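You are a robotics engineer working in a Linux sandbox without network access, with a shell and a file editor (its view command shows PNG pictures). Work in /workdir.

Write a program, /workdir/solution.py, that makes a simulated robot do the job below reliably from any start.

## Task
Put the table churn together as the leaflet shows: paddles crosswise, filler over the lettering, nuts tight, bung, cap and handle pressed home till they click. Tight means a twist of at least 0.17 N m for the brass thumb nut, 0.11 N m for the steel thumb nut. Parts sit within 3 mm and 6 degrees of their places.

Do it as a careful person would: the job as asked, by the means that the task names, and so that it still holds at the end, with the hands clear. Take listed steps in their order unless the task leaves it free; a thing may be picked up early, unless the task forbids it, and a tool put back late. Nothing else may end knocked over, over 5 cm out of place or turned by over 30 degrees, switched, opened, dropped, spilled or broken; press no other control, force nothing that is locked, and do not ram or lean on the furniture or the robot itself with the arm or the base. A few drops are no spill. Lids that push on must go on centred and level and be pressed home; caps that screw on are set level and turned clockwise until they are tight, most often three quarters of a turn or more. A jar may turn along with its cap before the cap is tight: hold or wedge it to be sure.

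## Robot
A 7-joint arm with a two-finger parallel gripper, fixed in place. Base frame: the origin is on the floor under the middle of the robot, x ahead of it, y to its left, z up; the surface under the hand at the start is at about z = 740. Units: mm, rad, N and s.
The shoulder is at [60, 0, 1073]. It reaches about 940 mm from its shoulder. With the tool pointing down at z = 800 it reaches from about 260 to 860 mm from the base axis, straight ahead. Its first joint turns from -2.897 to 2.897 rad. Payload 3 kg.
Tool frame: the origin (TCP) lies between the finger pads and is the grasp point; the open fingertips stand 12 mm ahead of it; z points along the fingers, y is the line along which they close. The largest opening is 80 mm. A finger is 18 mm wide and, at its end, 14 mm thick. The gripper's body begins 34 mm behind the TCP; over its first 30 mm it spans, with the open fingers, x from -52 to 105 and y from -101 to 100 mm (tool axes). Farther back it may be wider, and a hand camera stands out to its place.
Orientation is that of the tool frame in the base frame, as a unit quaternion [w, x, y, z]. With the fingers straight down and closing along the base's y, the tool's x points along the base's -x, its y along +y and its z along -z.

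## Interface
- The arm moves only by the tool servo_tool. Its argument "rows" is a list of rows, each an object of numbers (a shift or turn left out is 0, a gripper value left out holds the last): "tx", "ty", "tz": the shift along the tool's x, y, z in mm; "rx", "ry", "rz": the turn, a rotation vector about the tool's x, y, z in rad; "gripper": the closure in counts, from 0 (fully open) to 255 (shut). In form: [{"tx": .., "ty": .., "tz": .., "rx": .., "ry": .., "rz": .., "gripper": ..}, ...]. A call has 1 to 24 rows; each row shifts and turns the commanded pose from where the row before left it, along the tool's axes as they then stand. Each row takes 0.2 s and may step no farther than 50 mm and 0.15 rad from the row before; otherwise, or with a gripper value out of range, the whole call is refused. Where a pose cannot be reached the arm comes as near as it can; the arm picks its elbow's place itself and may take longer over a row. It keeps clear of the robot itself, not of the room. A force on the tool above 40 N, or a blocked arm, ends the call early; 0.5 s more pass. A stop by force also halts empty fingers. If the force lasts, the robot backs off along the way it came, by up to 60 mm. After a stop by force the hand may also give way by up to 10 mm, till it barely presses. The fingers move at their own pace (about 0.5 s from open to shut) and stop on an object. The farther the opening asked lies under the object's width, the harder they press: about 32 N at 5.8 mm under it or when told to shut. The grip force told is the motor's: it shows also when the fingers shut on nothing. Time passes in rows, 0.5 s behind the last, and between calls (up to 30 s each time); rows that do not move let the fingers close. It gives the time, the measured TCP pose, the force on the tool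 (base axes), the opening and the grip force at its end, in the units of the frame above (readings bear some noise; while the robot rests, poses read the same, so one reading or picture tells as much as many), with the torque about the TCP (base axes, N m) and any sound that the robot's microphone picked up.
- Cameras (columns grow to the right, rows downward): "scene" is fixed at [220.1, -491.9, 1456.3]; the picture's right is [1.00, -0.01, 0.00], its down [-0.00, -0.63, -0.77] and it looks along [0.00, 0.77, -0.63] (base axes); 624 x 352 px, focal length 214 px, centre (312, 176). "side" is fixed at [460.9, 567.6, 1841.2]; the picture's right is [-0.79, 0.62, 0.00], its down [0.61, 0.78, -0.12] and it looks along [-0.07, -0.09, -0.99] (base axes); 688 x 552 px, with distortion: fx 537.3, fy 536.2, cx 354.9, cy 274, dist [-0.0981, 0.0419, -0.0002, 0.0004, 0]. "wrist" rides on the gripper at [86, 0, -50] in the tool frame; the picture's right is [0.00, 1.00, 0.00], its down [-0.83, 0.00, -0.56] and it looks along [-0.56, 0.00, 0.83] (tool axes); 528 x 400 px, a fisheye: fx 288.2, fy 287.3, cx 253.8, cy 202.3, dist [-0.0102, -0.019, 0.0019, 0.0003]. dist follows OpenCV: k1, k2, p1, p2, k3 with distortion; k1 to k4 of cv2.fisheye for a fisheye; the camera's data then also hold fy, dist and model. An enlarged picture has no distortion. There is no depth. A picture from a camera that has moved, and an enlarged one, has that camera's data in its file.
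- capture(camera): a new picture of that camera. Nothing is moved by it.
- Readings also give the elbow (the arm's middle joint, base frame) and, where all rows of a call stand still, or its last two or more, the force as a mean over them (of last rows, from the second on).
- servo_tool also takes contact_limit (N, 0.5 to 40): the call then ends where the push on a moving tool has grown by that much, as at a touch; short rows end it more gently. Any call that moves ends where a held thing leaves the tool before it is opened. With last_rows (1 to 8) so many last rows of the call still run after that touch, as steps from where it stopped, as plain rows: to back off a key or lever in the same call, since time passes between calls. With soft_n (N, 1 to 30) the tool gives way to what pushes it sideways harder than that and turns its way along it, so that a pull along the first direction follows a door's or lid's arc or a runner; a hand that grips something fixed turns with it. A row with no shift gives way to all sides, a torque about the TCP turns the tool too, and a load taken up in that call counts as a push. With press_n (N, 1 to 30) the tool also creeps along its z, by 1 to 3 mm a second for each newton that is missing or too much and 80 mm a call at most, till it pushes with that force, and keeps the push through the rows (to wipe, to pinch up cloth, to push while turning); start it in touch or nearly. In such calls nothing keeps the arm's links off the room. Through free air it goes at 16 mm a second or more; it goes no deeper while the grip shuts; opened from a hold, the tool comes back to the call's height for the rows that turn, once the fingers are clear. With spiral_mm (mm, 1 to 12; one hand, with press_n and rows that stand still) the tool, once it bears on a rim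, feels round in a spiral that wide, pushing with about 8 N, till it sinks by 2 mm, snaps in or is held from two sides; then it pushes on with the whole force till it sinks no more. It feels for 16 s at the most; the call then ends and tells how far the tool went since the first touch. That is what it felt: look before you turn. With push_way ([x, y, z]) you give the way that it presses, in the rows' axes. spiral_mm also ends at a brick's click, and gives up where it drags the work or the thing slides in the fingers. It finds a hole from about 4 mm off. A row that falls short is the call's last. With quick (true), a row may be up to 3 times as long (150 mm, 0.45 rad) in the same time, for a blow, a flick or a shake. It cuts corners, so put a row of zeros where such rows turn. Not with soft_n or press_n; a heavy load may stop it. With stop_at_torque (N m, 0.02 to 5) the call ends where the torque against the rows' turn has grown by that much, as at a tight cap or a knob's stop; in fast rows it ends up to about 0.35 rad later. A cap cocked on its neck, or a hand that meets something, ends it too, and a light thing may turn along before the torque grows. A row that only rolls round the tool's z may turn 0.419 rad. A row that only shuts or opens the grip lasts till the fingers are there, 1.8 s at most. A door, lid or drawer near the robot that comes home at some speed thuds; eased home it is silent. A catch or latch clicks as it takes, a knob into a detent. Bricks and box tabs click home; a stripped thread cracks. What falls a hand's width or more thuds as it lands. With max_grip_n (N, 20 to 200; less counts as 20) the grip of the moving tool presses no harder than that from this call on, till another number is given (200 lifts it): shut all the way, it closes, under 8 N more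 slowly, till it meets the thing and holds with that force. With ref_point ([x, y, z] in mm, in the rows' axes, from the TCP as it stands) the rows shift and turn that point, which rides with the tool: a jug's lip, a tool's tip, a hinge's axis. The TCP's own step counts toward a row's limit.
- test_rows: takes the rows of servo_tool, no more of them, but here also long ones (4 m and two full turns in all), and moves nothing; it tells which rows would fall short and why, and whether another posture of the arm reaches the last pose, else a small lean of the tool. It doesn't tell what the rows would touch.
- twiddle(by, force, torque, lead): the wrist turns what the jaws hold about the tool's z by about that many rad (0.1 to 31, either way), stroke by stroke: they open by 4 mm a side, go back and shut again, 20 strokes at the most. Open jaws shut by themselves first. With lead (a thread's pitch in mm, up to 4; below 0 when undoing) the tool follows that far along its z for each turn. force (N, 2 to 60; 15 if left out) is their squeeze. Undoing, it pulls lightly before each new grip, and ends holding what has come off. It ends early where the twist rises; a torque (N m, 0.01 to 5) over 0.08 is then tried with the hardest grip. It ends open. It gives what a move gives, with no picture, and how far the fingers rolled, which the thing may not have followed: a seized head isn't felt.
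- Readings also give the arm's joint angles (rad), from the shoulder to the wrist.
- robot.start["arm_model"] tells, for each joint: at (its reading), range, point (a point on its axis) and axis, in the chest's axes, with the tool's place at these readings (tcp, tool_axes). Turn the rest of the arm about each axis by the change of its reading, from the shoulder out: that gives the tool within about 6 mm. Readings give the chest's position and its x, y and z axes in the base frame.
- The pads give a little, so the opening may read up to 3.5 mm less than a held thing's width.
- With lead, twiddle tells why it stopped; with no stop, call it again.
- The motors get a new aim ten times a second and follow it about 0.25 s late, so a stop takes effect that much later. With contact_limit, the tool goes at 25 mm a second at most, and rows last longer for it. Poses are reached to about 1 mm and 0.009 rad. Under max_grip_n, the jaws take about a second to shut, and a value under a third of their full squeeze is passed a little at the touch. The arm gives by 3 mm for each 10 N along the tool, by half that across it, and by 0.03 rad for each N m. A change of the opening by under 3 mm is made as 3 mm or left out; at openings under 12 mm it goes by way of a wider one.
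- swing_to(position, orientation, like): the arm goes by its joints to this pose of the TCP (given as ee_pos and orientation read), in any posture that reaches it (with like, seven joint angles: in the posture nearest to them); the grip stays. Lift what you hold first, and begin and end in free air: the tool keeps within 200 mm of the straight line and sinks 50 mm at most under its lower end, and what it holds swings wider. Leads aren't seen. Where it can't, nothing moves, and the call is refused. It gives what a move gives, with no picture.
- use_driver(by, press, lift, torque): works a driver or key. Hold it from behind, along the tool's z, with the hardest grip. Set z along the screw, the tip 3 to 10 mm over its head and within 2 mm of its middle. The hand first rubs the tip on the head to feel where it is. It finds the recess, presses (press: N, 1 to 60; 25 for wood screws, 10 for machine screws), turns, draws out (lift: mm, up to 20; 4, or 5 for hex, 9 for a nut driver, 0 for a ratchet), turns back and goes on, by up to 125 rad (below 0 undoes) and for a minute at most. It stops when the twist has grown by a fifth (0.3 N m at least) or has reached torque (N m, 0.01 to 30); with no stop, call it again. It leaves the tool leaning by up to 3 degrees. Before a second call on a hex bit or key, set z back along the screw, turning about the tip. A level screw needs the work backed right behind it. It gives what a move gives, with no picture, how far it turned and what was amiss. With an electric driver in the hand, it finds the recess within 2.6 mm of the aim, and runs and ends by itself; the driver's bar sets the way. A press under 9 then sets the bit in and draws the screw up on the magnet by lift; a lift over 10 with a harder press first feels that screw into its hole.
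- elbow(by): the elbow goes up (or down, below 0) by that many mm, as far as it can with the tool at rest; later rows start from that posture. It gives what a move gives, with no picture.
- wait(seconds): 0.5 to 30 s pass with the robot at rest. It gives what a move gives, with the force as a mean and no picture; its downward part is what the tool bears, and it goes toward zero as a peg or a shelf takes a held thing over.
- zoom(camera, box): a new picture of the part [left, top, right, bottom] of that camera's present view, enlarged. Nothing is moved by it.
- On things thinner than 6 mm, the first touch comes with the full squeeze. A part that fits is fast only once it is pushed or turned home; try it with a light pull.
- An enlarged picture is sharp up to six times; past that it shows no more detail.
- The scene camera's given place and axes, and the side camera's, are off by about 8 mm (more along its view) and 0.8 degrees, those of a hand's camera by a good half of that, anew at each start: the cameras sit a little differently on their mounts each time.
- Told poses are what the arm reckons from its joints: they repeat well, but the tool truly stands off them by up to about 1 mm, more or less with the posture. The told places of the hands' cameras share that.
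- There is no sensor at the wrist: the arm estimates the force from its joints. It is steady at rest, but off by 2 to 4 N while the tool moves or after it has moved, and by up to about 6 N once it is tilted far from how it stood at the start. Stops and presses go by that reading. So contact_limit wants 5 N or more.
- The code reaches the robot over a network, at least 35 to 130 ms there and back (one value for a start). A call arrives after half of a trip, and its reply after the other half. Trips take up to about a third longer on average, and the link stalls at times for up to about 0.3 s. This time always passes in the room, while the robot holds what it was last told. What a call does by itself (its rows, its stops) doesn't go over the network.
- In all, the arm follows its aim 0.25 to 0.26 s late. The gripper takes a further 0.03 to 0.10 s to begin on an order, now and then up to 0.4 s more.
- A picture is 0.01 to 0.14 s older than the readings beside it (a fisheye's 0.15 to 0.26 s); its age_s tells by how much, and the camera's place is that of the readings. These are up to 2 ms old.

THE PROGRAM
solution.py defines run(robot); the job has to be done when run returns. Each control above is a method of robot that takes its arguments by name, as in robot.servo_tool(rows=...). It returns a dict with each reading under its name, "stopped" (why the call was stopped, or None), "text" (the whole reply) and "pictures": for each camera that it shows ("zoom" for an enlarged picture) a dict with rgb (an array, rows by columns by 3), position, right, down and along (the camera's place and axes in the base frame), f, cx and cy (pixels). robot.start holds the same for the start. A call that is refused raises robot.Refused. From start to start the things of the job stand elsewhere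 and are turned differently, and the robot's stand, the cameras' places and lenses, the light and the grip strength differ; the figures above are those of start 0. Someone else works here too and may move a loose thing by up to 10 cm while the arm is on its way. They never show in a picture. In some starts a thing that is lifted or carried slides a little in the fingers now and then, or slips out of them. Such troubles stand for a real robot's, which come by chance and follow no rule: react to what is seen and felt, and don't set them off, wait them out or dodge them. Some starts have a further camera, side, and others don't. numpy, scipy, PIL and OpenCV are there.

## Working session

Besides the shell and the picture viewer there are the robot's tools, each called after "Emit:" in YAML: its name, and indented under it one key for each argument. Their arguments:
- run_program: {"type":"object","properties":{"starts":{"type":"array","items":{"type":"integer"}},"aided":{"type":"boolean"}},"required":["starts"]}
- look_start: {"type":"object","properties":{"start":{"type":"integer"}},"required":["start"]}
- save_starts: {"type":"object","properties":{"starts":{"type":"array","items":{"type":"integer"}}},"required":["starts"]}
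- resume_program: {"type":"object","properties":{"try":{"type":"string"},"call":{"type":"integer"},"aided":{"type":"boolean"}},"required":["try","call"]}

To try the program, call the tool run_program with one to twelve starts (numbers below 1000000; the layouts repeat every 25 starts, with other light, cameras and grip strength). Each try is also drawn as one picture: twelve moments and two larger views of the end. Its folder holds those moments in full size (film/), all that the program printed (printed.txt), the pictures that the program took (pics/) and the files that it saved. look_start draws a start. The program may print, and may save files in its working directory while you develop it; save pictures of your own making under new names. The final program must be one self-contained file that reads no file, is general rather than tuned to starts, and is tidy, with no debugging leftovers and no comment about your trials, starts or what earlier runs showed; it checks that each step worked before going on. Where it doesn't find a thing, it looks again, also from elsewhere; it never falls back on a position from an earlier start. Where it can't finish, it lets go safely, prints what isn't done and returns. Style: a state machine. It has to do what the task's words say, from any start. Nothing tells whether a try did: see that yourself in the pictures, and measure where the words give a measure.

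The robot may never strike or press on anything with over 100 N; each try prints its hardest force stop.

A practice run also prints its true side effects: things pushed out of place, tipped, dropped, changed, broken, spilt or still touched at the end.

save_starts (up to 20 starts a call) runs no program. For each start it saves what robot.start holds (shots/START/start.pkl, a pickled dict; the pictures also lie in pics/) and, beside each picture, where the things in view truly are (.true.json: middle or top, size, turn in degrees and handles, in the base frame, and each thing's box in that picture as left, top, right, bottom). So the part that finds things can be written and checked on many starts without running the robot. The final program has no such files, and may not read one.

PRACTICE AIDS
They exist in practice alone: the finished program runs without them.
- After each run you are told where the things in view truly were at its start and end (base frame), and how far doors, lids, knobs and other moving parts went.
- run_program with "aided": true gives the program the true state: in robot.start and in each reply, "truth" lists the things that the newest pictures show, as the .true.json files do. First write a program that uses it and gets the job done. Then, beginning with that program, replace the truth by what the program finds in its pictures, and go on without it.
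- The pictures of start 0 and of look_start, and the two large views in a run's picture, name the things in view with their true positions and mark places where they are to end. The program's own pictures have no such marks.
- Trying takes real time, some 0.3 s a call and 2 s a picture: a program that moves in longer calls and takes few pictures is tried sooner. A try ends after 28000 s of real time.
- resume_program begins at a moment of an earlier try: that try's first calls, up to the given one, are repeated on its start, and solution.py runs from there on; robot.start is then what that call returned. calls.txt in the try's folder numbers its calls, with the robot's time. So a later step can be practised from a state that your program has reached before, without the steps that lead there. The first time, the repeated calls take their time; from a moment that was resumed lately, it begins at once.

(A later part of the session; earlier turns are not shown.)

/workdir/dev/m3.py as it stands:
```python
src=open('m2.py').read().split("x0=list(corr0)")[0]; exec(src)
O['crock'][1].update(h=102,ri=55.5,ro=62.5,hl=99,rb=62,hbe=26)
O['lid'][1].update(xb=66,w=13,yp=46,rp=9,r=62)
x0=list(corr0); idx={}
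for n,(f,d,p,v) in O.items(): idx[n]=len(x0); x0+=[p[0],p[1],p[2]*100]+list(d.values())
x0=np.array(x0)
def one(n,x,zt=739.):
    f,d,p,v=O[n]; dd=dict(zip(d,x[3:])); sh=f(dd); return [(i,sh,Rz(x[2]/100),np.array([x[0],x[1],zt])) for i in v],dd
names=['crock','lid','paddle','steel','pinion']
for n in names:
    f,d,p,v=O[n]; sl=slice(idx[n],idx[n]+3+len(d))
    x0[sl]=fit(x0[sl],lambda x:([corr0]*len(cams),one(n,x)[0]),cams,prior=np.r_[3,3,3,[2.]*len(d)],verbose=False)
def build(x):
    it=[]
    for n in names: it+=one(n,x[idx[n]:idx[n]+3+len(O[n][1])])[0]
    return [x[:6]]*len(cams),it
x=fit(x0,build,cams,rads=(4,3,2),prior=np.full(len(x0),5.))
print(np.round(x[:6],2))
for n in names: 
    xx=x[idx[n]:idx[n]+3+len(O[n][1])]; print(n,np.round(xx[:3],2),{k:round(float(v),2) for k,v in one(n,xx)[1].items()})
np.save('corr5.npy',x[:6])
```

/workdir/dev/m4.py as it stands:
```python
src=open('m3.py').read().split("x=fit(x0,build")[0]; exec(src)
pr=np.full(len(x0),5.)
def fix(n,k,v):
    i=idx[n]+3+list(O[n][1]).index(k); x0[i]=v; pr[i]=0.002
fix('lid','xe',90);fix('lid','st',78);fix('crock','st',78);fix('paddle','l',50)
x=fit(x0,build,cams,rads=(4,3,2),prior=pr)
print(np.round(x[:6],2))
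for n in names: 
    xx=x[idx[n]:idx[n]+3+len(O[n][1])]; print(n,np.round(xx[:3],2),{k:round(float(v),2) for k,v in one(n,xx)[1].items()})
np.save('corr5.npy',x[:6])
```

View /workdir/pics/m.png

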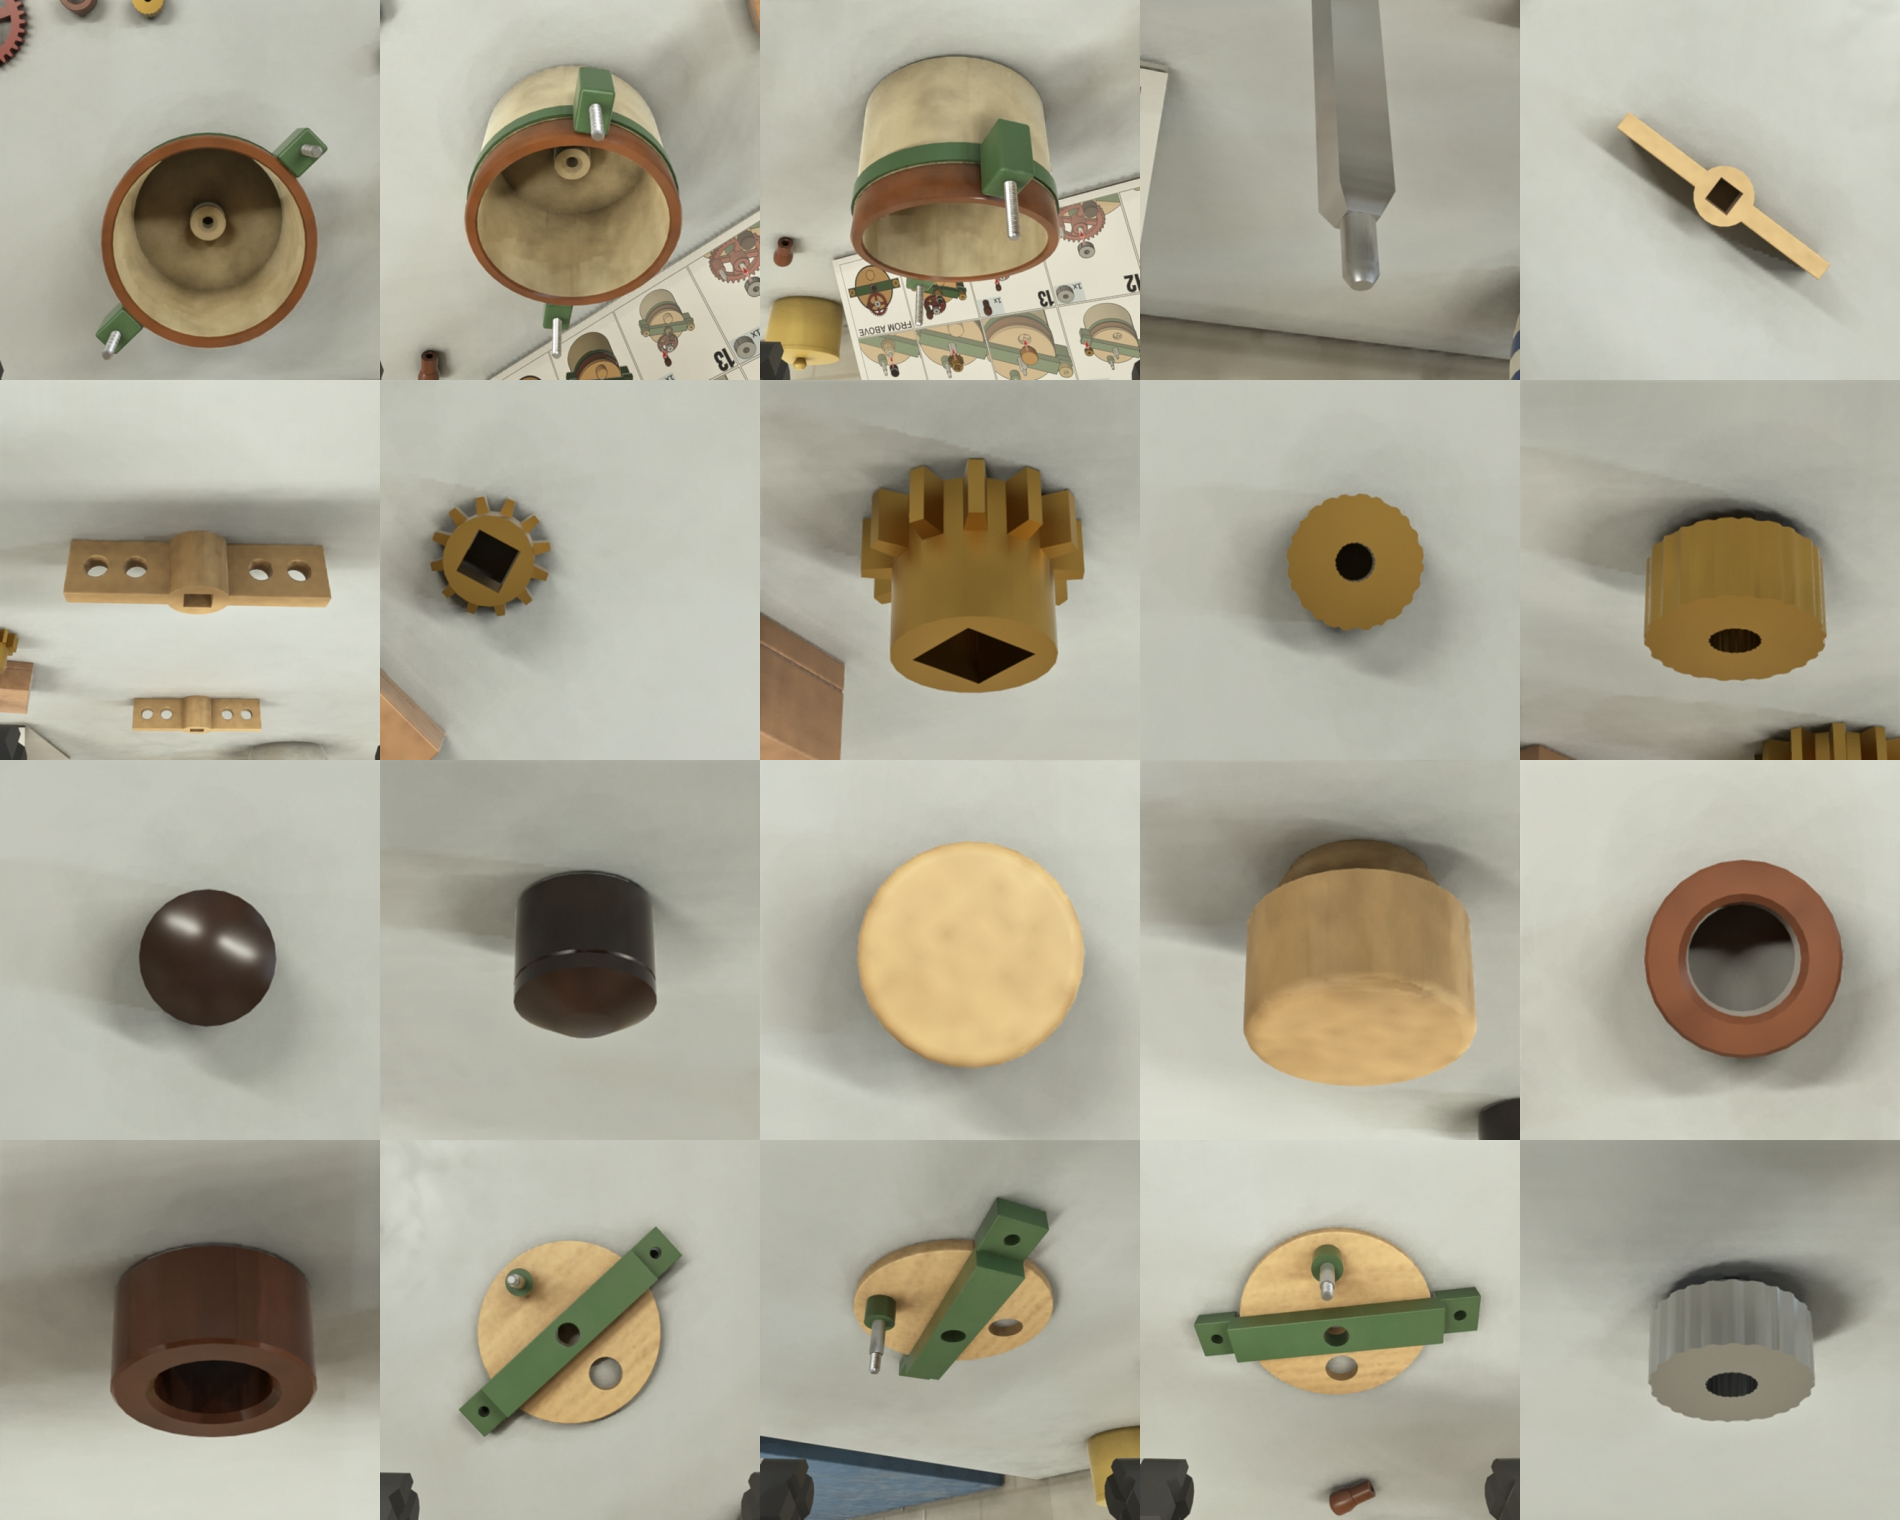

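```bash
mkdir -p /workdir/src && cd /workdir/src && cat > p0_base.py <<'E'
"""Puts the table churn together in the leaflet's order, with the wrist camera as the only eye.

Every part has an edge model that is fitted to enlarged pictures: on the table, in the hand and
on the churn.  A state machine takes each part through find, pick, mount, secure and check.
Units are mm, rad, N and s.  A pose is a 4 x 4 matrix; a part's z axis points up when it is mounted.
"""
import re
from dataclasses import dataclass, field
from enum import Enum, auto
from functools import lru_cache

import cv2
import numpy as np
from scipy.ndimage import gaussian_filter1d

TABLE = 740.0
X, Y, Z = np.eye(3)
QUARTER = np.pi / 2


class Trouble(Exception):
    """A step didn't go as planned."""


# ---------------------------------------------------------------- poses

def rotation(vector):
    return cv2.Rodrigues(np.asarray(vector, float))[0]


def rotation_vector(axes):
    return cv2.Rodrigues(np.ascontiguousarray(axes))[0].ravel()


def pose(place=(0, 0, 0), axes=np.eye(3)):
    result = np.eye(4)
    result[:3, :3], result[:3, 3] = axes, place
    return result


def turn(axis, angle):
    return pose(axes=rotation(axis * angle))


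def standing(place, yaw):
    return pose(place, rotation(Z * yaw))


def inverse(frame):
    return pose(-frame[:3, 3] @ frame[:3, :3], frame[:3, :3].T)


def apply(frame, points):
    return np.asarray(points, float) @ frame[:3, :3].T + frame[:3, 3]


def shifted(frame, shift):
    return pose(frame[:3, 3] + shift, frame[:3, :3])


def spun(frame, angle):
    """The frame turned about the vertical through its origin."""
    return pose(frame[:3, 3], rotation(Z * angle) @ frame[:3, :3])


def yaw_of(frame):
    return np.arctan2(frame[1, 0] - frame[0, 1], frame[0, 0] + frame[1, 1])


def tilt_of(frame):
    return np.arccos(np.clip(frame[2, 2], -1, 1))


def wrapped(angle, period=2 * np.pi):
    return (angle + period / 2) % period - period / 2


def unit(vector):
    return vector / (np.linalg.norm(vector, axis=-1, keepdims=True) + 1e-12)


def heading(angle):
    return np.array([np.cos(angle), np.sin(angle), 0.0])


def around(count, span=2 * np.pi):
    return np.arange(count) * span / count


def spaced(low, high, pitch):
    return np.linspace(low, high, int(np.ceil(abs(high - low) / pitch)) + 1)


E
cat > p1_shapes.py <<'E'
# ---------------------------------------------------------------- shapes

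@dataclass
class Block:
    """A box along the shape's axes, with the bores that go through it."""
    x: tuple
    y: tuple
    z: tuple
    bores: tuple = ()

    def crossing(self, start, way, grow):
        low, high = np.array([self.x, self.y, self.z], float).T
        a, b = (low - grow - start) / way, (high + grow - start) / way
        return np.minimum(a, b).max(1), np.maximum(a, b).min(1)

    def points(self):
        sides = [spaced(*side, 5) for side in (self.x, self.y, self.z)]
        return np.stack(np.meshgrid(*sides), -1).reshape(-1, 3)


@dataclass
class Round:
    """An upright cylinder, with the bores that go through it."""
    radius: float
    z: tuple
    x: float = 0.0
    y: float = 0.0
    bores: tuple = ()

    def crossing(self, start, way, grow):
        offset, flat = start[:, :2] - (self.x, self.y), way[:, :2]
        speed = (flat ** 2).sum(1)
        middle = -(offset * flat).sum(1) / speed
        half = np.sqrt(np.maximum(middle ** 2 - ((offset ** 2).sum(1) - (self.radius + grow) ** 2) / speed, 0))
        a, b = (self.z[0] - grow - start[:, 2]) / way[:, 2], (self.z[1] + grow - start[:, 2]) / way[:, 2]
        return np.maximum(middle - half, np.minimum(a, b)), np.minimum(middle + half, np.maximum(a, b))

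    def points(self):
        inner = max([b.radius for b in self.bores if isinstance(b, Round) and b.x == b.y == 0], default=0)
        return np.array([(self.x + r * np.cos(a), self.y + r * np.sin(a), z)
                         for r in spaced(inner, self.radius, 8) for a in around(int(1.6 * r) + 6)
                         for z in spaced(*self.z, 8)])


class Shape:
    """A thing's creases and curved skins, which show as edges, and the solids that fill it."""

    def __init__(self, pitch, *solids):
        self.pitch, self.solids, self.skins = pitch, solids, []
        self.creases, self.tangents = np.zeros((0, 3)), np.zeros((0, 3))
        self.cloud = np.vstack([solid.points() for solid in solids])
        self.low, self.high = self.cloud.min(0), self.cloud.max(0)
        self.middle = (self.low + self.high) / 2

    def _add(self, points, tangents):
        self.creases = np.vstack([self.creases, points])
        self.tangents = np.vstack([self.tangents, np.broadcast_to(tangents, points.shape)])

    def ring(self, radius, z, x=0.0, y=0.0, plane=(X, Y)):
        angles = around(max(16, int(2 * np.pi * radius / self.pitch)))[:, None]
        cos, sin = np.cos(angles), np.sin(angles)
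        self._add((x, y, z) + radius * (cos * plane[0] + sin * plane[1]), cos * plane[1] - sin * plane[0])

    def line(self, *corners):
        for a, b in zip(np.array(corners[:-1], float), np.array(corners[1:], float)):
            count = max(2, round(np.linalg.norm(b - a) / self.pitch))
            self._add(a + (np.arange(count)[:, None] + 1) / (count + 1) * (b - a), unit(b - a))

    def square(self, half, z):
        self.line(*[(a * half, b * half, z) for a, b in ((1, 1), (-1, 1), (-1, -1), (1, -1), (1, 1))])

    def skin(self, *profile, x=0.0, y=0.0):
        """A surface of revolution through the (radius, z) points, which run upward."""
        rows = []
        for a, b in zip(np.array(profile[:-1], float), np.array(profile[1:], float)):
            count, way = max(1, round(np.linalg.norm(b - a) / self.pitch)), unit(b - a)
            rows += [(*(a + (i + 0.5) / count * (b - a)), way[1], -way[0]) for i in range(count)]
        radius, z, outward, upward = np.array(rows).T[:, :, None, None]
        ways = np.array([heading(a) for a in around(96)])
        self.skins.append(((x, y, 0) + radius * ways + z * Z, outward * ways + upward * Z))

    def edges(self, eye):
        """Points and tangents of the creases and of the skins' outlines as seen from the eye."""
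        points, tangents = [self.creases], [self.tangents]
        for places, normals in self.skins:
            facing = (unit(eye - places) * normals).sum(2)
            outline = np.zeros(facing.shape, bool)
            for step in (1, -1):
                beside = np.roll(facing, step, 1)
                outline |= (facing * beside < 0) & (abs(facing) <= abs(beside))
            points.append(places[outline])
            tangents.append(unit(np.cross(normals[outline], eye - places[outline])))
        return np.vstack(points), np.vstack(tangents)

    def hides(self, points, eye, grow):
        """Which of the points this shape, grown by so much, hides from the eye."""
        way = unit(eye - points) + 1e-9
        far = np.linalg.norm(eye - points, axis=1)
        hidden = np.zeros(len(points), bool)
        for solid in self.solids:
            enter, leave = solid.crossing(points, way, grow)
            enter, leave = np.maximum(enter, 0), np.minimum(leave, far)
            length = leave - enter
            for bore in solid.bores:
                a, b = bore.crossing(points, way, -grow)
                length -= np.maximum(np.minimum(b, leave) - np.maximum(a, enter), 0)
            hidden |= length > 0.01
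        return hidden


THROUGH = (-50, 200)
SQUARE_BORE = Block((-5.4, 5.4), (-5.4, 5.4), THROUGH)
STUD_X, STUD_TOP, RIM, BEARING_TOP = 78.0, 128.0, 98.2, 25.8
SPINDLE_LENGTH, FLANGE = 152.0, (18.5, 21.5)
BAR_TOP, LUG_TOP, DISC_TOP, FILLER_Y, POST_Y, POST_BOSS, POST_TOP = 21.7, 11.6, 7.6, -37.2, 46.0, 22.0, 53.0
WHEEL_HUB, CRANK_X, CRANK_BOSS, CRANK_TOP = 19.7, 27.6, 24.0, 40.0


def crock_shape():
    lugs = [Block(x, (-8.8, 8.8), (72, 98.4)) for x in ((-87.6, -62), (62, 87.6))]
    studs = [Round(2.95, (98, STUD_TOP - 0.7), x) for x in (-STUD_X, STUD_X)]
    shape = Shape(4, Round(62.5, (0, RIM), bores=(Round(56, THROUGH),)), Round(12.75, (0, BEARING_TOP)), *lugs, *studs)
    shape.ring(56, RIM)
    shape.ring(62.5, RIM - 0.8)
    shape.skin((62.5, 6), (62.5, 70))
    shape.pitch = 2
    shape.ring(12.75, BEARING_TOP)
    for side in (-1, 1):
        shape.line((side * 63, -8.6, 98.3), (side * 87.4, -8.6, 98.3), (side * 87.4, 8.6, 98.3), (side * 63, 8.6, 98.3))
        shape.skin((2.95, 101), (2.95, STUD_TOP - 2), x=side * STUD_X)
        for y in (-8.6, 8.6):
            shape.line((side * 87.4, y, 75), (side * 87.4, y, 97))
    return shape


def spindle_shape():
    shape = Shape(3, Round(4, (0, FLANGE[0])), Round(9.5, FLANGE), Block((-5, 5), (-5, 5), (21, 134.5)),
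                  Block((-3, 3), (-3, 3), (134, 139.5)), Round(3, (139, 150)), Round(1.6, (149, SPINDLE_LENGTH)))
    corners = ((1, 1), (-1, 1), (-1, -1), (1, -1))
    for a, b in corners:
        shape.line((5 * a, 5 * b, 22), (5 * a, 5 * b, 134.5))
    shape.pitch = 1.2
    for a, b in corners:
        shape.line((5 * a, 5 * b, 134.5), (3 * a, 3 * b, 139.5))
    shape.square(5, 134.5)
    shape.ring(9.5, FLANGE[1])
    shape.ring(1.6, SPINDLE_LENGTH)
    shape.skin((3, 140), (3, 150))
    return shape


def paddle_shape():
    blades = [Block(x, (-3.95, 3.95), (0, 24)) for x in ((-50, -10), (10, 50))]
    shape = Shape(2, Round(12, (0, 24), bores=(SQUARE_BORE,)), *blades)
    shape.ring(12, 24)
    shape.ring(12, 0)
    for side in (-1, 1):
        for z in (0, 24):
            shape.line((side * 12, -3.95, z), (side * 50, -3.95, z), (side * 50, 3.95, z), (side * 12, 3.95, z))
        for y in (-3.95, 3.95):
            shape.line((side * 50, y, 0), (side * 50, y, 24))
    shape.pitch = 1
    shape.square(5.4, 24)
    return shape


def collar_shape():
    shape = Shape(1.2, Round(12.9, (0, 14), bores=(Round(7.5, THROUGH),)))
    shape.skin((12.9, 1), (12.9, 13))
    for z, inward in ((0, 1), (14, -1)):
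        shape.ring(12.8, z + 0.3 * inward)
        shape.ring(7.5, z + inward)
    return shape


def lid_shape():
    middle = Round(7.7, THROUGH)
    shape = Shape(4, Round(61.8, (0, DISC_TOP), bores=(middle, Round(11.3, THROUGH, y=FILLER_Y))),
                  Block((-66, 66), (-13, 13), (7, BAR_TOP), (middle,)),
                  Block((-90, -62), (-13, 13), (0, LUG_TOP)), Block((62, 90), (-13, 13), (0, LUG_TOP)),
                  Round(9, (7, POST_BOSS), y=POST_Y), Round(4, (21, 41), y=POST_Y), Round(2.9, (40, POST_TOP), y=POST_Y))
    shape.ring(61.8, DISC_TOP)
    shape.line(*[(66 * a, 13 * b, BAR_TOP) for a, b in ((1, 1), (-1, 1), (-1, -1), (1, -1), (1, 1))])
    for side in (-1, 1):
        shape.line((-59, 13 * side, DISC_TOP), (59, 13 * side, DISC_TOP))
        shape.line(*[(side * x, y, LUG_TOP) for x, y in ((66, -13), (90, -13), (90, 13), (66, 13))])
    shape.pitch = 1.6
    for side in (-1, 1):
        shape.ring(3.7, LUG_TOP, x=side * STUD_X)
    shape.ring(7.7, BAR_TOP)
    shape.ring(11.3, DISC_TOP, y=FILLER_Y)
    shape.ring(9, POST_BOSS, y=POST_Y)
    shape.ring(9, DISC_TOP, y=POST_Y)
    shape.skin((4, 24), (4, 40), y=POST_Y)
    shape.skin((2.9, 43), (2.9, 52), y=POST_Y)
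    return shape


def nut_shape(radius, height):
    bore = (Round(3.25, THROUGH),)
    shape = Shape(1.0, Round(radius, (2, height), bores=bore), Round(6, (0, 2.5), bores=bore))
    shape.ring(radius, height)
    shape.ring(radius, 2)
    shape.skin((radius, 2.5), (radius, height - 0.5))
    shape.pitch = 0.6
    shape.ring(3.25, height)
    return shape


def bung_shape():
    shape = Shape(1.3, Round(14.4, (7.6, 23.8)), Round(10, (0, 8)))
    shape.ring(14.4, 23.4)
    shape.ring(14.4, 7.6)
    shape.skin((14.5, 8), (14.5, 23))
    return shape


def pinion_shape():
    shape = Shape(1.0, Round(10.5, (0, 20), bores=(SQUARE_BORE,)), Round(11.5, (0, 7.9), bores=(SQUARE_BORE,)))
    shape.ring(10.5, 20)
    shape.square(5.4, 20)
    shape.skin((10.5, 9), (10.5, 19.5))
    for angle in around(12) + np.pi / 12:
        tooth = [(11.5, -1.5, 8), (14.4, -0.95, 8), (14.4, 0.95, 8), (11.5, 1.5, 8)]
        shape.line(*apply(turn(Z, angle), tooth))
    return shape


def cap_shape():
    shape = Shape(1.0, Round(9, (0, 14)), Round(4, (13, 16)))
    shape.ring(9, 0.2)
    shape.ring(9, 14)
    shape.skin((9, 0.5), (9, 13.5))
    return shape


def wheel_shape():
    spokes = Block((-26, 26), (-3.5, 3.5), (0, 5)), Block((-3.5, 3.5), (-26, 26), (0, 5))
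    shape = Shape(1.8, Round(33, (0, 6.5), bores=(Round(25, THROUGH),)), Round(10, (0, WHEEL_HUB)), *spokes,
                  Block((9, 24), (-3.5, 3.5), (0, 13)), Round(6, (0, CRANK_BOSS), CRANK_X),
                  Round(3, (23, CRANK_TOP - 0.8), CRANK_X))
    shape.ring(25, 6.5)
    for angle in around(4)[1:]:
        for y in (-3.5, 3.5):
            shape.line(*apply(turn(Z, angle), [(10, y, 5), (24.5, y, 5)]))
    shape.pitch = 1.0
    shape.ring(9.7, WHEEL_HUB)
    shape.ring(4.3, WHEEL_HUB)
    shape.ring(5.8, CRANK_BOSS, CRANK_X)
    shape.skin((6, 8), (6, CRANK_BOSS - 1), x=CRANK_X)
    shape.skin((3, CRANK_BOSS + 1), (3, CRANK_TOP - 1.5), x=CRANK_X)
    return shape


def handle_shape():
    shape = Shape(1.2, Round(8, (0, 22)), Round(9.2, (22, 39.5)), Round(10.45, (26.5, 36)), Round(6, (39, 41.5)))
    shape.skin((8, 1), (8, 18), (10.5, 26.5), (10.5, 36), (10.2, 37.6), (9.2, 39.3), (7.4, 40.8), (4.5, 41.7))
    shape.ring(7.8, 0.3)
    shape.ring(8, 18)
    return shape


def holder_shape():
    shape = Shape(3, Block((-30, 30), (-30, 30), (0, 19), (Round(4.5, THROUGH),)))
    shape.square(30, 19)
    shape.square(30, 0)
    return shape


@lru_cache(maxsize=None)
def hand_shape(opening):
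    """The gripper and its camera in the tool frame, with the edges of the finger pads."""
    blocks = [Block((-22, 22), (-104, 104), (-48, -34)), Block((-33, 33), (-104, 104), (-100, -48))]
    for side in (-1, 1):
        for half, (near, far), z in ((9, (0, 14.5), (-6, 12)), (10, (7, 19), (-15, -6)), (10.5, (12, 27), (-34, -15))):
            blocks.append(Block((-half, half), tuple(sorted(side * (opening / 2 + y) for y in (near, far))), z))
    shape = Shape(1.0, *blocks)
    for side in (-1, 1):
        face, back = side * opening / 2, side * (opening / 2 + 9.5)
        shape.line((9, back, -5), (9, back, 9))
        shape.line((9, face + side, 11.5), (9, back, 11.5))
        shape.line((-9, face + side * 1.5, -6), (-9, back - side * 2, -6))
    return shape


E
cat > p2_vision.py <<'E'
# ---------------------------------------------------------------- pictures and fitting

FREE, FIXED = 1e3, 1e-4
ON_TABLE = (FREE, FREE, 0.3, FIXED, FIXED, 1.0)


class View:
    """An enlarged wrist picture with the tool's pose; the mount is shared and refined in place."""

    def __init__(self, picture, tool, opening, mount):
        self.image = picture['rgb'].astype(np.float32)
        self.focal, self.centre = picture['f'], np.array([picture['cx'], picture['cy']]) - 0.5
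        self.tool, self.mount, self.hand = tool, mount, hand_shape(round(opening, 1))
        self._maps = {}

    @property
    def camera(self):
        return self.tool @ self.mount

    def project(self, points):
        seen = apply(inverse(self.camera), points)
        return seen[..., :2] / np.maximum(seen[..., 2:], 1.0) * self.focal + self.centre

    def on_level(self, pixels, z):
        flat = (np.asarray(pixels, float) - self.centre) / self.focal
        ways = np.concatenate([flat, np.ones_like(flat[..., :1])], -1) @ self.camera[:3, :3].T
        return self.camera[:3, 3] + ways * (z - self.camera[2, 3]) / ways[..., 2:]

    def scale(self, point):
        """Pixels to the millimetre at that point."""
        return self.focal / max(apply(inverse(self.camera), point)[2], 1.0)

    def shows(self, points, others=(), margin=4):
        pixels, eye = self.project(points), self.camera[:3, 3]
        shown = ((pixels > margin) & (pixels < np.array(self.image.shape[1::-1]) - margin)).all(1)
        for shape, frame in [(self.hand, self.tool), *others]:
            shown &= ~shape.hides(apply(inverse(frame), points), apply(inverse(frame), eye), 0.3)
        return shown

    def colours(self, pixels):
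        pixels = np.atleast_3d(pixels.T).T.astype(np.float32)
        return cv2.remap(self.image, pixels[..., 0], pixels[..., 1], cv2.INTER_LINEAR, borderMode=cv2.BORDER_REPLICATE)

    def edges(self, shape, frame, others=()):
        """The shape's visible edge points in the base frame, their pixels and their normals there."""
        eye = apply(inverse(frame), self.camera[:3, 3])
        local, tangents = shape.edges(eye)
        points = apply(frame, local)
        shown = shape is self.hand or self.shows(points, others) & ~shape.hides(local, eye, -0.15)
        points, tangents = points[shown].reshape(-1, 3), tangents[shown].reshape(-1, 3) @ frame[:3, :3].T
        pixels = self.project(points)
        along = unit(self.project(points + 0.1 * tangents) - pixels)
        return points, pixels, along[:, ::-1] * (-1, 1)

    def nearest_edges(self, pixels, normals, radius):
        """How far along each normal the picture's likeliest edge lies, and its strength from 0 to 1."""
        steps = np.arange(-np.ceil(radius) - 2, np.ceil(radius) + 2.1, 0.5)
        across, along = pixels[:, None] + normals[:, None] * steps[:, None], normals[:, None, ::-1] * (1, -1)
        profile = sum(self.colours(across + offset * along) for offset in (-2, -1, 0, 1, 2)) / 5
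        slope = 2 * np.linalg.norm(gaussian_filter1d(profile, 1.6, axis=1, order=1), axis=2)
        before, here, after = slope[:, :-2], slope[:, 1:-1], slope[:, 2:]
        strength = ((here >= before) & (here > after) & (here > 1.5)) * here / (here + 5)
        best = (strength * np.exp(-1.4 * (steps[1:-1] / radius) ** 2)).argmax(1)
        before, here, after, strength = (a[np.arange(len(best)), best] for a in (before, here, after, strength))
        return steps[1:-1][best] + np.clip(0.25 * (before - after) / (before - 2 * here + after - 1e-6), -0.5, 0.5), strength

    def edge_maps(self, slack):
        """For twelve directions of the normal: the strongest such edge within slack pixels."""
        if slack not in self._maps:
            smooth = cv2.GaussianBlur(self.image, (0, 0), 0.9)
            gx, gy = (cv2.Sobel(smooth, cv2.CV_32F, a, 1 - a, scale=1 / 8) for a in (1, 0))
            cos, sin = (gx * gx - gy * gy).sum(2), 2 * (gx * gy).sum(2)
            power = np.hypot(cos, sin) + 1e-6
            strength = power / (power + 25)
            disc = cv2.getStructuringElement(cv2.MORPH_ELLIPSE, (2 * slack + 1,) * 2)
            maps = [strength * np.maximum((cos * np.cos(a) + sin * np.sin(a)) / power, 0) ** 3 for a in around(12)]
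            self._maps[slack] = np.array([cv2.blur(cv2.dilate(m.astype(np.float32), disc), (slack + 1 | 1,) * 2) for m in maps])
        return self._maps[slack]

    def equations(self, shape, frame, others, radius, pivot):
        """Rows that tie a small shift and turn of the shape, in the pivot's axes, to the edges found."""
        points, pixels, normals = self.edges(shape, frame, others)
        if len(points) < 8:
            return np.zeros((0, 6)), np.zeros(0), np.zeros(0), 1.0
        offsets, strength = self.nearest_edges(pixels, normals, radius)
        seen = apply(inverse(self.camera), points)
        pull = np.c_[normals, -(normals * seen[:, :2]).sum(1) / seen[:, 2]] * self.focal / seen[:, 2:]
        pull = pull @ self.camera[:3, :3].T @ pivot[:3, :3]
        rows = np.c_[pull, np.cross(apply(inverse(pivot), points), pull)]
        return rows, offsets, strength, np.hypot(0.45, 0.08 * self.scale(points.mean(0)))


def solve(blocks, error, spread, radius):
    """The robust least-squares step for blocks of edge equations and a prior of that spread."""
    prior = 1 / np.asarray(spread, float) ** 2
    step = np.zeros(len(prior))
    for _ in range(5):
        matrix, vector = np.diag(prior), -prior * error
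        for rows, offsets, strength, noise in blocks:
            weight = strength / (1 + ((offsets - rows @ step) / max(noise, radius / 4)) ** 2) / noise ** 2
            weight = weight * min(1, 60 / max(len(rows), 1))
            matrix, vector = matrix + (rows.T * weight) @ rows, vector + (rows.T * weight) @ offsets
        step = np.linalg.solve(matrix, vector)
    return step


def nudge(pivot, step):
    return pivot @ pose(step[:3], rotation(step[3:])) @ inverse(pivot)


def departure(frame, prior, pivot):
    change = inverse(pivot) @ frame @ inverse(prior) @ pivot
    return np.r_[change[:3, 3], rotation_vector(change[:3, :3])]


def agreement(blocks):
    """The share of a model's edges that the pictures bear out."""
    hits = [strength * np.exp(-0.5 * (offsets / (1.6 * noise)) ** 2) for _, offsets, strength, noise in blocks]
    return sum(h.sum() for h in hits) / max(sum(map(len, hits)), 25)


def fit(views, shape, frame, spread, others=(), pivot=None, prior=None, radii=(6, 4, 3, 2)):
    """Refines a pose; spread tells how far it may shift and turn from the prior in the pivot's axes."""
    prior = frame if prior is None else prior
    pivot = pose(prior[:3, 3]) if pivot is None else pivot
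    for radius in radii:
        blocks = [view.equations(shape, frame, others, radius, pivot) for view in views]
        frame = nudge(pivot, solve(blocks, departure(frame, prior, pivot), spread, radius)) @ frame
    return frame, agreement([view.equations(shape, frame, others, 3, pivot) for view in views])


def search(view, shape, starts, reach, ways, others, count, cells=12):
    """The likeliest poses among the starts, each shifted by up to reach along the two ways."""
    scale = view.scale(apply(starts[0], shape.middle))
    pitch = max(reach / cells, 1.5 / scale)
    maps = view.edge_maps(int(np.clip(round(0.6 * pitch * scale), 1, 8)))
    line = pitch * np.arange(-round(reach / pitch), round(reach / pitch) + 1)
    shifts = np.stack(np.meshgrid(line, line), -1).reshape(-1, 2) @ np.array(ways)
    found = []
    for start in starts:
        points, _, normals = view.edges(shape, start, others)
        if len(points) < 8:
            continue
        every = len(points) // 160 + 1
        bins = np.round(np.arctan2(normals[::every, 1], normals[::every, 0]) * 12 / np.pi).astype(int) % 12
        pixels = np.round(view.project(points[::every] + shifts[:, None])).astype(int)
        pixels = np.clip(pixels, 0, np.array(maps.shape[:0:-1]) - 1)
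        scores = maps[bins, pixels[..., 1], pixels[..., 0]].mean(1)
        for _ in range(2):
            best = scores.argmax()
            found.append((scores[best], shifted(start, shifts[best])))
            scores[np.linalg.norm(shifts - shifts[best], axis=1) < 2.5 * pitch] = -1
    return [frame for _, frame in sorted(found, key=lambda item: -item[0])[:count]]


def locate(views, shape, starts, reach, spread=ON_TABLE, others=(), ways=(X, Y), count=3, **options):
    """Searches the first view, fits in all of them and gives the best pose with its agreement."""
    guesses = search(views[0], shape, starts, reach, ways, others, count)
    fits = [fit(views, shape, guess, spread, others, **options) for guess in guesses]
    return max(fits, key=lambda item: item[1], default=(starts[0], 0.0))


def calibrate(views, shape, frame):
    """Refines the camera's mount from views of one standing thing and of the finger pads."""
    mount, first, start = views[0].mount, views[0].mount.copy(), frame
    spread = (8, 8, 8, 0.015, 0.015, 0.015, FREE, FREE, 1.5, 0.004, 0.004, 1.0)
    for radius in (12, 9, 6, 4, 3, 2, 2):
        blocks, pivot = [], pose(start[:3, 3])
        for view in views:
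            rows, *rest = view.equations(shape, frame, (), radius, pivot)
            blocks.append((np.c_[-view.equations(shape, frame, (), radius, view.camera)[0], rows], *rest))
            rows, *rest = view.equations(view.hand, view.tool, (), radius, view.camera)
            blocks.append((np.c_[-rows, 0 * rows], *rest))
        step = solve(blocks, np.r_[departure(mount, first, first), departure(frame, start, pivot)], spread, radius)
        mount[:] = nudge(mount, step[:6]) @ mount
        frame = nudge(pivot, step[6:]) @ frame
    return frame, agreement(blocks[::2]), agreement(blocks[1::2])


E
cat > /workdir/dev/lib.py <<'E'
import glob,pickle,sys,time,json
for f in sorted(glob.glob('/workdir/src/p[0-9]_*.py')): exec(compile(open(f).read(),f,'exec'))
def draw(view,items,k=1.5,others=()):
    im=cv2.resize(np.uint8(view.image),None,fx=k,fy=k,interpolation=cv2.INTER_CUBIC)
    for sh,T in items:
        P,uv,n=view.edges(sh,T,others)
        if not len(P): continue
        off,st=view.nearest_edges(uv,n,3)
        for p,o,s in zip(uv,off,st): cv2.circle(im,tuple(np.int32(((p+.5)*k-.5)*16)),int(16*1.3),(0,90,255) if abs(o)<1.5 and s>.3 else (255,0,255),-1,cv2.LINE_AA,4)
    return im
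def save(name,ims,cols,sz=None):
    if sz: ims=[cv2.resize(i,(sz,int(sz*i.shape[0]/i.shape[1])),interpolation=cv2.INTER_AREA) for i in ims]
    ims=list(ims)
    while len(ims)%cols: ims.append(np.zeros_like(ims[0]))
    cv2.imwrite(name,np.vstack([np.hstack(ims[i:i+cols]) for i in range(0,len(ims),cols)])[...,::-1])
def label(im,t): cv2.putText(im,t,(4,22),0,.7,(0,0,0),4); cv2.putText(im,t,(4,22),0,.7,(255,255,0),1); return im
NOM=pose((86,0,-50),np.array([[0,1,0],[-.8269,0,-.5624],[-.5624,0,.8269]]).T)
def axes_of(pic):
    u,_,vt=np.linalg.svd(np.array([pic['right'],pic['down'],pic['along']],float).T); return u@vt
def oldviews(run,mount):
    L=pickle.load(open(f'/workdir/runs/{run}/log.pkl','rb'))
    return [View(e['pic'],pose(e['p'],axes_of(e['pic'])@NOM[:3,:3].T),e['w'],mount) for e in L]
E
cd /workdir/dev; cat > t1.py <<'E'
from lib import *
mount=NOM.copy(); V=oldviews('005_start0',mount); crock=crock_shape()
t=time.time()
T,s=locate(V[:1],crock,[standing((515,509,740),np.radians(175))],12); print(T[:3,3],s,time.time()-t)
for v in V[:5]: v.hand=hand_shape(80.0)
orig=View.equations
def eq(self,shape,*a):
    if shape is self.hand: return np.zeros((0, 6)), np.zeros(0), np.zeros(0), 1.0
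    return orig(self,shape,*a)
View.equations=eq
T,a,b=calibrate(V[:5],crock,T); print(T[:3,3],np.degrees(yaw_of(T)),tilt_of(T),a,b,departure(mount,NOM,NOM),mount[:3,3],time.time()-t)
View.equations=orig
np.save('mount0.npy',mount)
V6=oldviews('006_start0',mount); V8=oldviews('008_start0',mount)
save('../pics/m.png',[draw(v,[(crock,T)]) for v in (V[0],V[2],V[4])]+[draw(v,[(v.hand,v.tool)]) for v in (V6[4],V6[6],V8[8])],3,640)
E
python3 t1.py
```

```text
[514.53253379 511.82282242 739.77352739] 0.5270812237761656 0.178239107131958
[514.58898853 508.76391811 739.99593575] 174.6359134154817 0.0037761066253848264 0.3789328503928824 0.0 [-1.31705586e+00 -4.03685680e+00 -4.60656504e+00 -7.35015658e-03
 -3.84290478e-03 -1.14069366e-03] [ 91.92846895  -1.31705586 -51.53875209] 0.4193849563598633
```

View /workdir/pics/m.png

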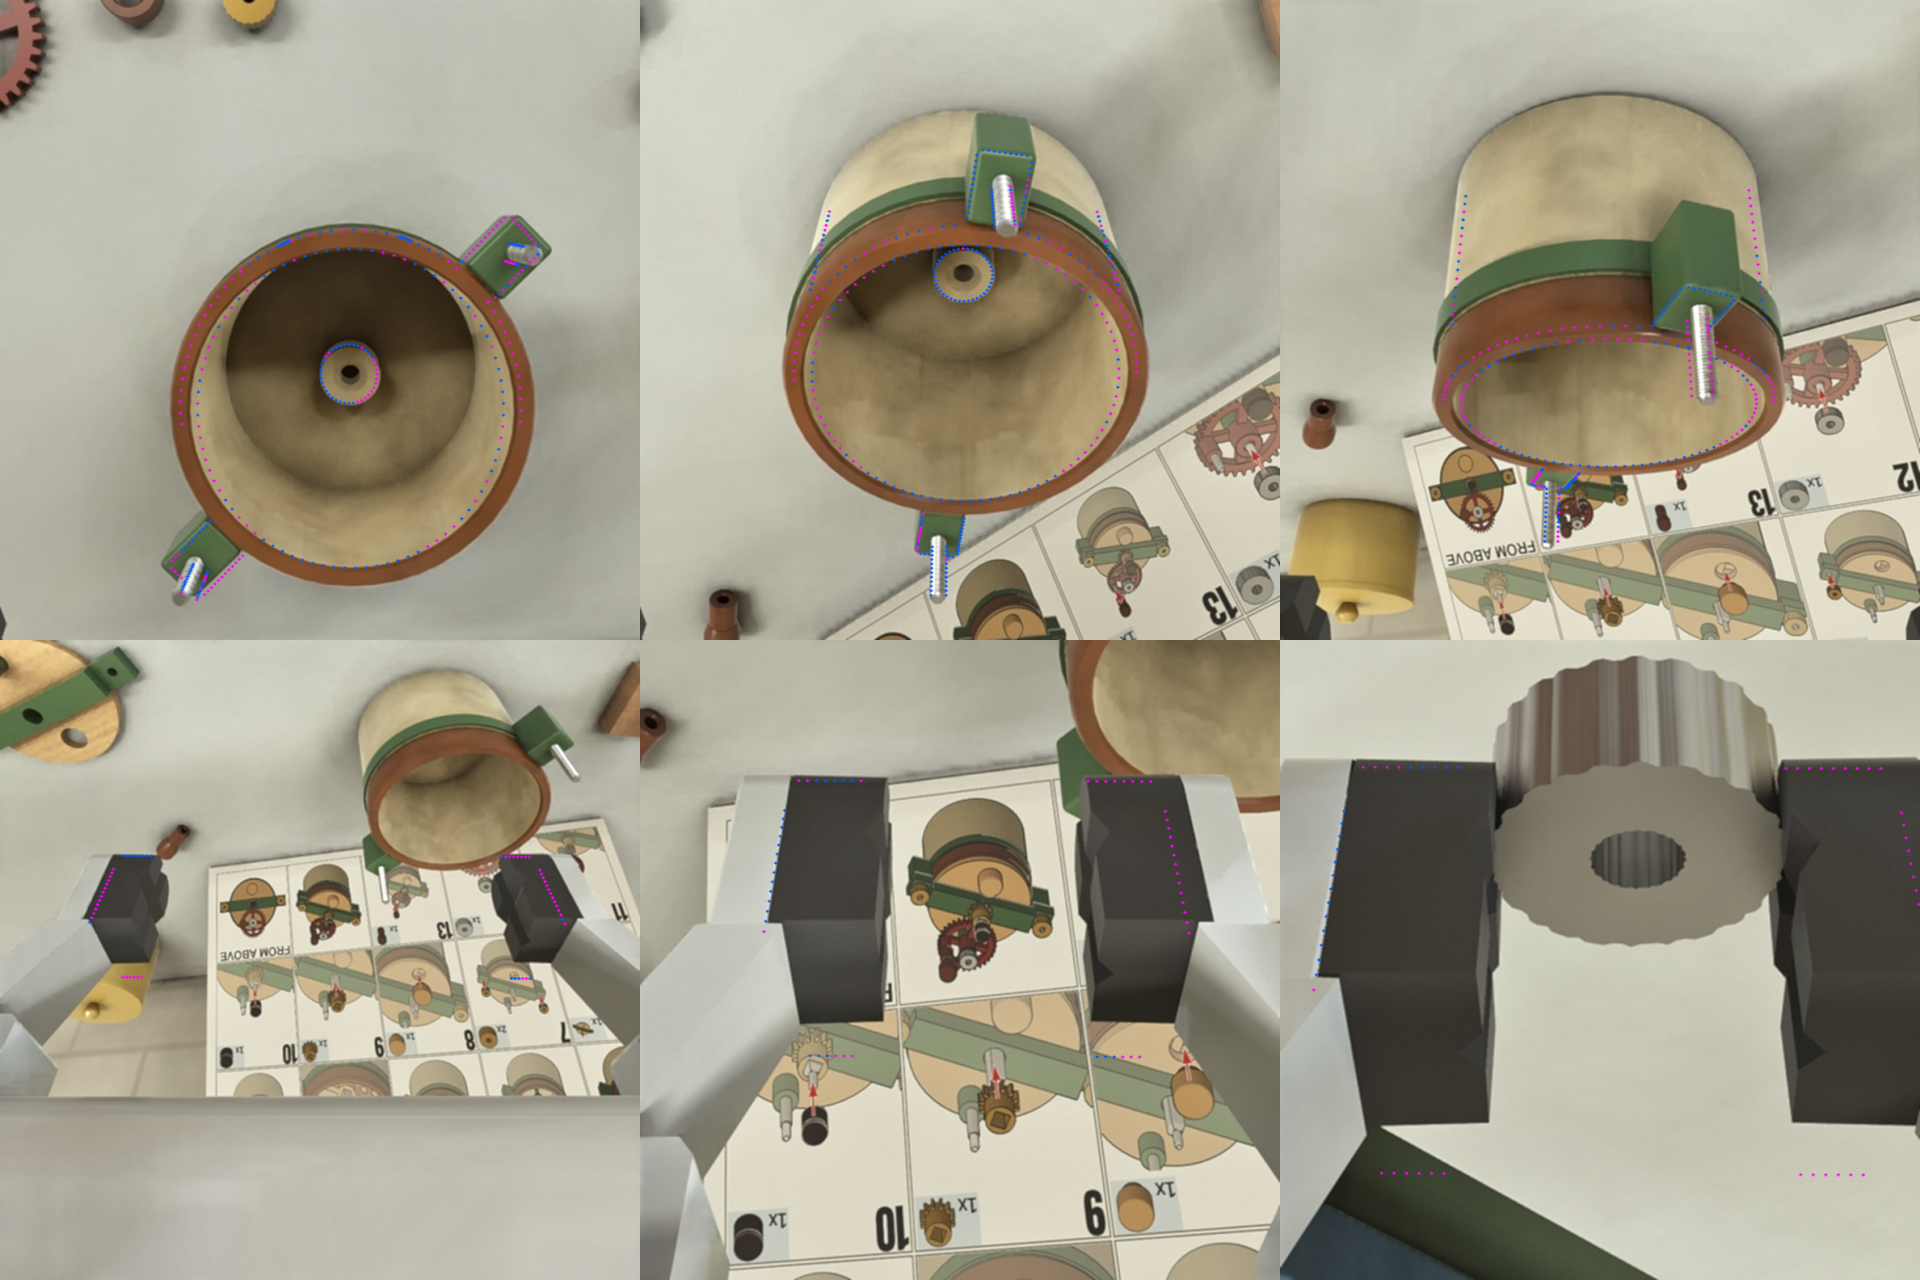

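```bash
cd /workdir/dev; cp corr5.npy corr5_bak.npy; sed -n 1,60p m2.py | cut -c1-420; time python3 m4.py; cp corr5_bak.npy corr5.npy
```

```text
from meas_lib import *
L=pickle.load(open('../runs/005_start0/log.pkl','rb'))
cams=[Cam(e['pic']) for e in L]
corr0=np.array([-3.01,-2.58,-4.74,-1.94,1.07,-1.13])
def Rz(a): return rot([0,0,a])
def crock(d):
    s=Shape()
    s.ring(d['ri'],d['h'],n=60); s.ring(d['ro'],d['h']-1,n=60); s.cyl(d['ro'],d['h']-15,d['h']); s.cyl(d['rb'],0,d['h']); s.cyl(d['ri'],6,200,hole=True)
    s.side(d['rb'],5,d['rb'],65)
    for g in (1,-1):
        s.side(d['rs'],d['hl']+2,d['rs'],124,x=g*d['st']); s.cyl(d['rs'],d['hl'],127,x=g*d['st'])
        s.box(*sorted((g*60,g*d['xl'])),-d['wl'],d['wl'],d['hl']-26,d['hl'])
        for k in (1,-1):
            s.line((g*66,k*d['wl'],d['hl']-.5),(g*(d['xl']-2),k*d['wl'],d['hl']-.5),6)
        s.line((g*d['xl'],-7,d['hl']-.5),(g*d['xl'],7,d['hl']-.5),6)
    s.ring(d['rbe'],d['hbe'],n=24); s.ring(d['rh'],d['hbe']-2.5,n=16)
    return s
def lid(d):
    s=Shape()
    s.ring(d['r'],d['t'],n=80); s.cyl(d['r'],0,d['t'])
    s.rect(-d['xb'],d['xb'],-d['w'],d['w'],d['hb'],16); s.box(-d['xb'],d['xb'],-d['w'],d['w'],0,d['hb']); s.box(-d['xe'],d['xe'],-d['w'],d['w'],0,d['hl'])
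    for g in (1,-1):
        s.line((g*d['xe'],-d['w'],d['hl']),(g*d['xe'],d['w'],d['hl']),8)
        for k in (1,-1): s.line((g*d['xb'],k*d['w'],d['hl']),(g*d['xe'],k*d['w'],d['hl']),6)
        s.ring(d['rl'],d['hl'],x=g*d['st'],n=16)
    s.ring(d['rc'],d['hb'],n=24); s.ring(d['rf'],d['t'],y=-d['yf'],n=24)
    s.ring(d['rp'],d['hp'],y=d['yp'],n=24); s.cyl(d['rp'],0,d['hp'],y=d['yp']); s.side(d['ra'],d['hp']+1,d['ra'],38,y=d['yp']); s.cyl(d['ra'],0,40,y=d['yp']); s.side(d['rt'],43,d['rt'],50,y=d['yp'],n=5)
    return s
def nut(d):
    s=Shape(); s.ring(d['r'],d['h']); s.ring(d['ri'],d['h'],n=24); s.side(d['r'],1,d['r'],d['h']); s.cyl(d['r'],0,d['h']); return s
def collar(d):
    s=Shape(); s.ring(d['r'],d['h']-.6); s.ring(d['ri'],d['h']-1.2,n=24); s.side(d['r'],1,d['r'],d['h']-1); s.cyl(d['r'],0,d['h']-.6); s.cyl(d['ri']+.3,-1,20,hole=True); return s
def pinion(d):
    s=Shape(); s.ring(d['r'],d['h']); s.rect(-d['a'],d['a'],-d['a'],d['a'],d['h']); s.side(d['r'],11,d['r'],d['h']); s.cyl(d['r'],0,d['h']); return s
def paddle(d):
    s=Shape(); s.ring(d['r'],d['h']); s.rect(-d['a'],d['a'],-d['a'],d['a'],d['h']); s.cyl(d['r'],0,d['h']); s.box(-d['l'],d['l'],-d['w'],d['w'],0,d['h'])
    for g in (1,-1):
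        s.line((g*d['l'],-d['w'],d['h']),(g*d['l'],d['w'],d['h']),5)
        for k in (1,-1): s.line((g*12,k*d['w'],d['h']),(g*d['l'],k*d['w'],d['h'])); s.line((g*d['l'],k*d['w'],0),(g*d['l'],k*d['w'],d['h']),5)
    return s
O={'crock':(crock,dict(ri=55,ro=61.5,h=100,rb=60,rs=3,hl=100,st=77.3,xl=88,wl=9,rbe=12.5,hbe=24,rh=3.8),[514.2,508.5,np.radians(175)],[0,1,2,3,4]),
'lid':(lid,dict(r=61,t=8,xb=64,w=12.5,hb=22,xe=90,hl=12,rl=3.6,st=77.3,rc=7.6,rf=11,yf=37,rp=8,hp=22,yp=45,ra=4,rt=3),[673,218.7,np.radians(151)],[28,29,30,31]),
'brass':(nut,dict(r=10.9,h=14,ri=3.1),[328.2,536.1,0],[17,18]),
'steel':(nut,dict(r=9.9,h=12,ri=3.1),[651,55.3,0],[32,33]),
'collar':(collar,dict(r=12.5,h=14,ri=7.3),[448.3,330.3,0],[23,24]),
'pinion':(pinion,dict(r=9.8,h=20,a=5.3),[320.5,609.3,np.radians(135)],[15,16]),
'paddle':(paddle,dict(r=11.5,h=24,a=5.3,l=50,w=4),[175.8,626.5,np.radians(133)],[12,13,14])}
x0=list(corr0); idx={}
for n,(f,d,p,v) in O.items(): idx[n]=len(x0); x0+=[p[0],p[1],p[2]*100]+list(d.values())
x0=np.array(x0)
def one(n,x,zt=739.):
    f,d,p,v=O[n]; dd=dict(zip(d,x[3:])); sh=f(dd); return [(i,sh,Rz(x[2]/100),np.array([x[0],x[1],zt])) for i in v],dd
ims=[]
for n,(f,d,p,v) in O.items():
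    xx=x0[idx[n]:idx[n]+3+len(d)]
    xx=fit(xx,lambda x:([corr0]*len(cams),one(n,x)[0]),cams,prior=np.r_[3,3,3,[2.]*len(d)])
    its,dd=one(n,xx); print(n,np.round(xx[:3],2),{k:round(float(v),2) for k,v in dd.items()})
    for i,sh,R,t in its[-2:] if n in('crock','lid') else its[-1:]: ims.append(draw(cams[i],[(sh,R,t)]))
save('../pics/m.png',ims,3,560)
median res 0.17827164623583613 2954
[-3.53 -1.99 -6.34  0.45  3.36 -2.94]
crock [514.37 508.44 305.33] {'ri': 55.95, 'ro': 62.5, 'h': 98.13, 'rb': 63.12, 'rs': 2.93, 'hl': 98.54, 'st': 78.0, 'xl': 87.56, 'wl': 8.83, 'rbe': 12.74, 'hbe': 25.53, 'rh': 4.12}
lid [673.1  218.78 263.61] {'r': 61.77, 't': 7.56, 'xb': 65.98, 'w': 12.96, 'hb': 21.68, 'xe': 90.0, 'hl': 11.57, 'rl': 3.71, 'st': 78.0, 'rc': 7.67, 'rf': 11.3, 'yf': 37.23, 'rp': 8.93, 'hp': 21.88, 'yp': 45.99, 'ra': 3.98, 'rt': 2.85}
paddle [175.71 626.57 231.93] {'r': 12.0, 'h': 24.06, 'a': 5.38, 'l': 50.0, 'w': 3.93}
steel [ 6.5125e+02  5.5200e+01 -7.0000e-02] {'r': 10.53, 'h': 12.18, 'ri': 3.27}
pinion [320.45 609.21 235.69] {'r': 10.46, 'h': 19.98, 'a': 5.43}
real	0m19.108s
user	0m24.202s
sys	0m0.407s
```

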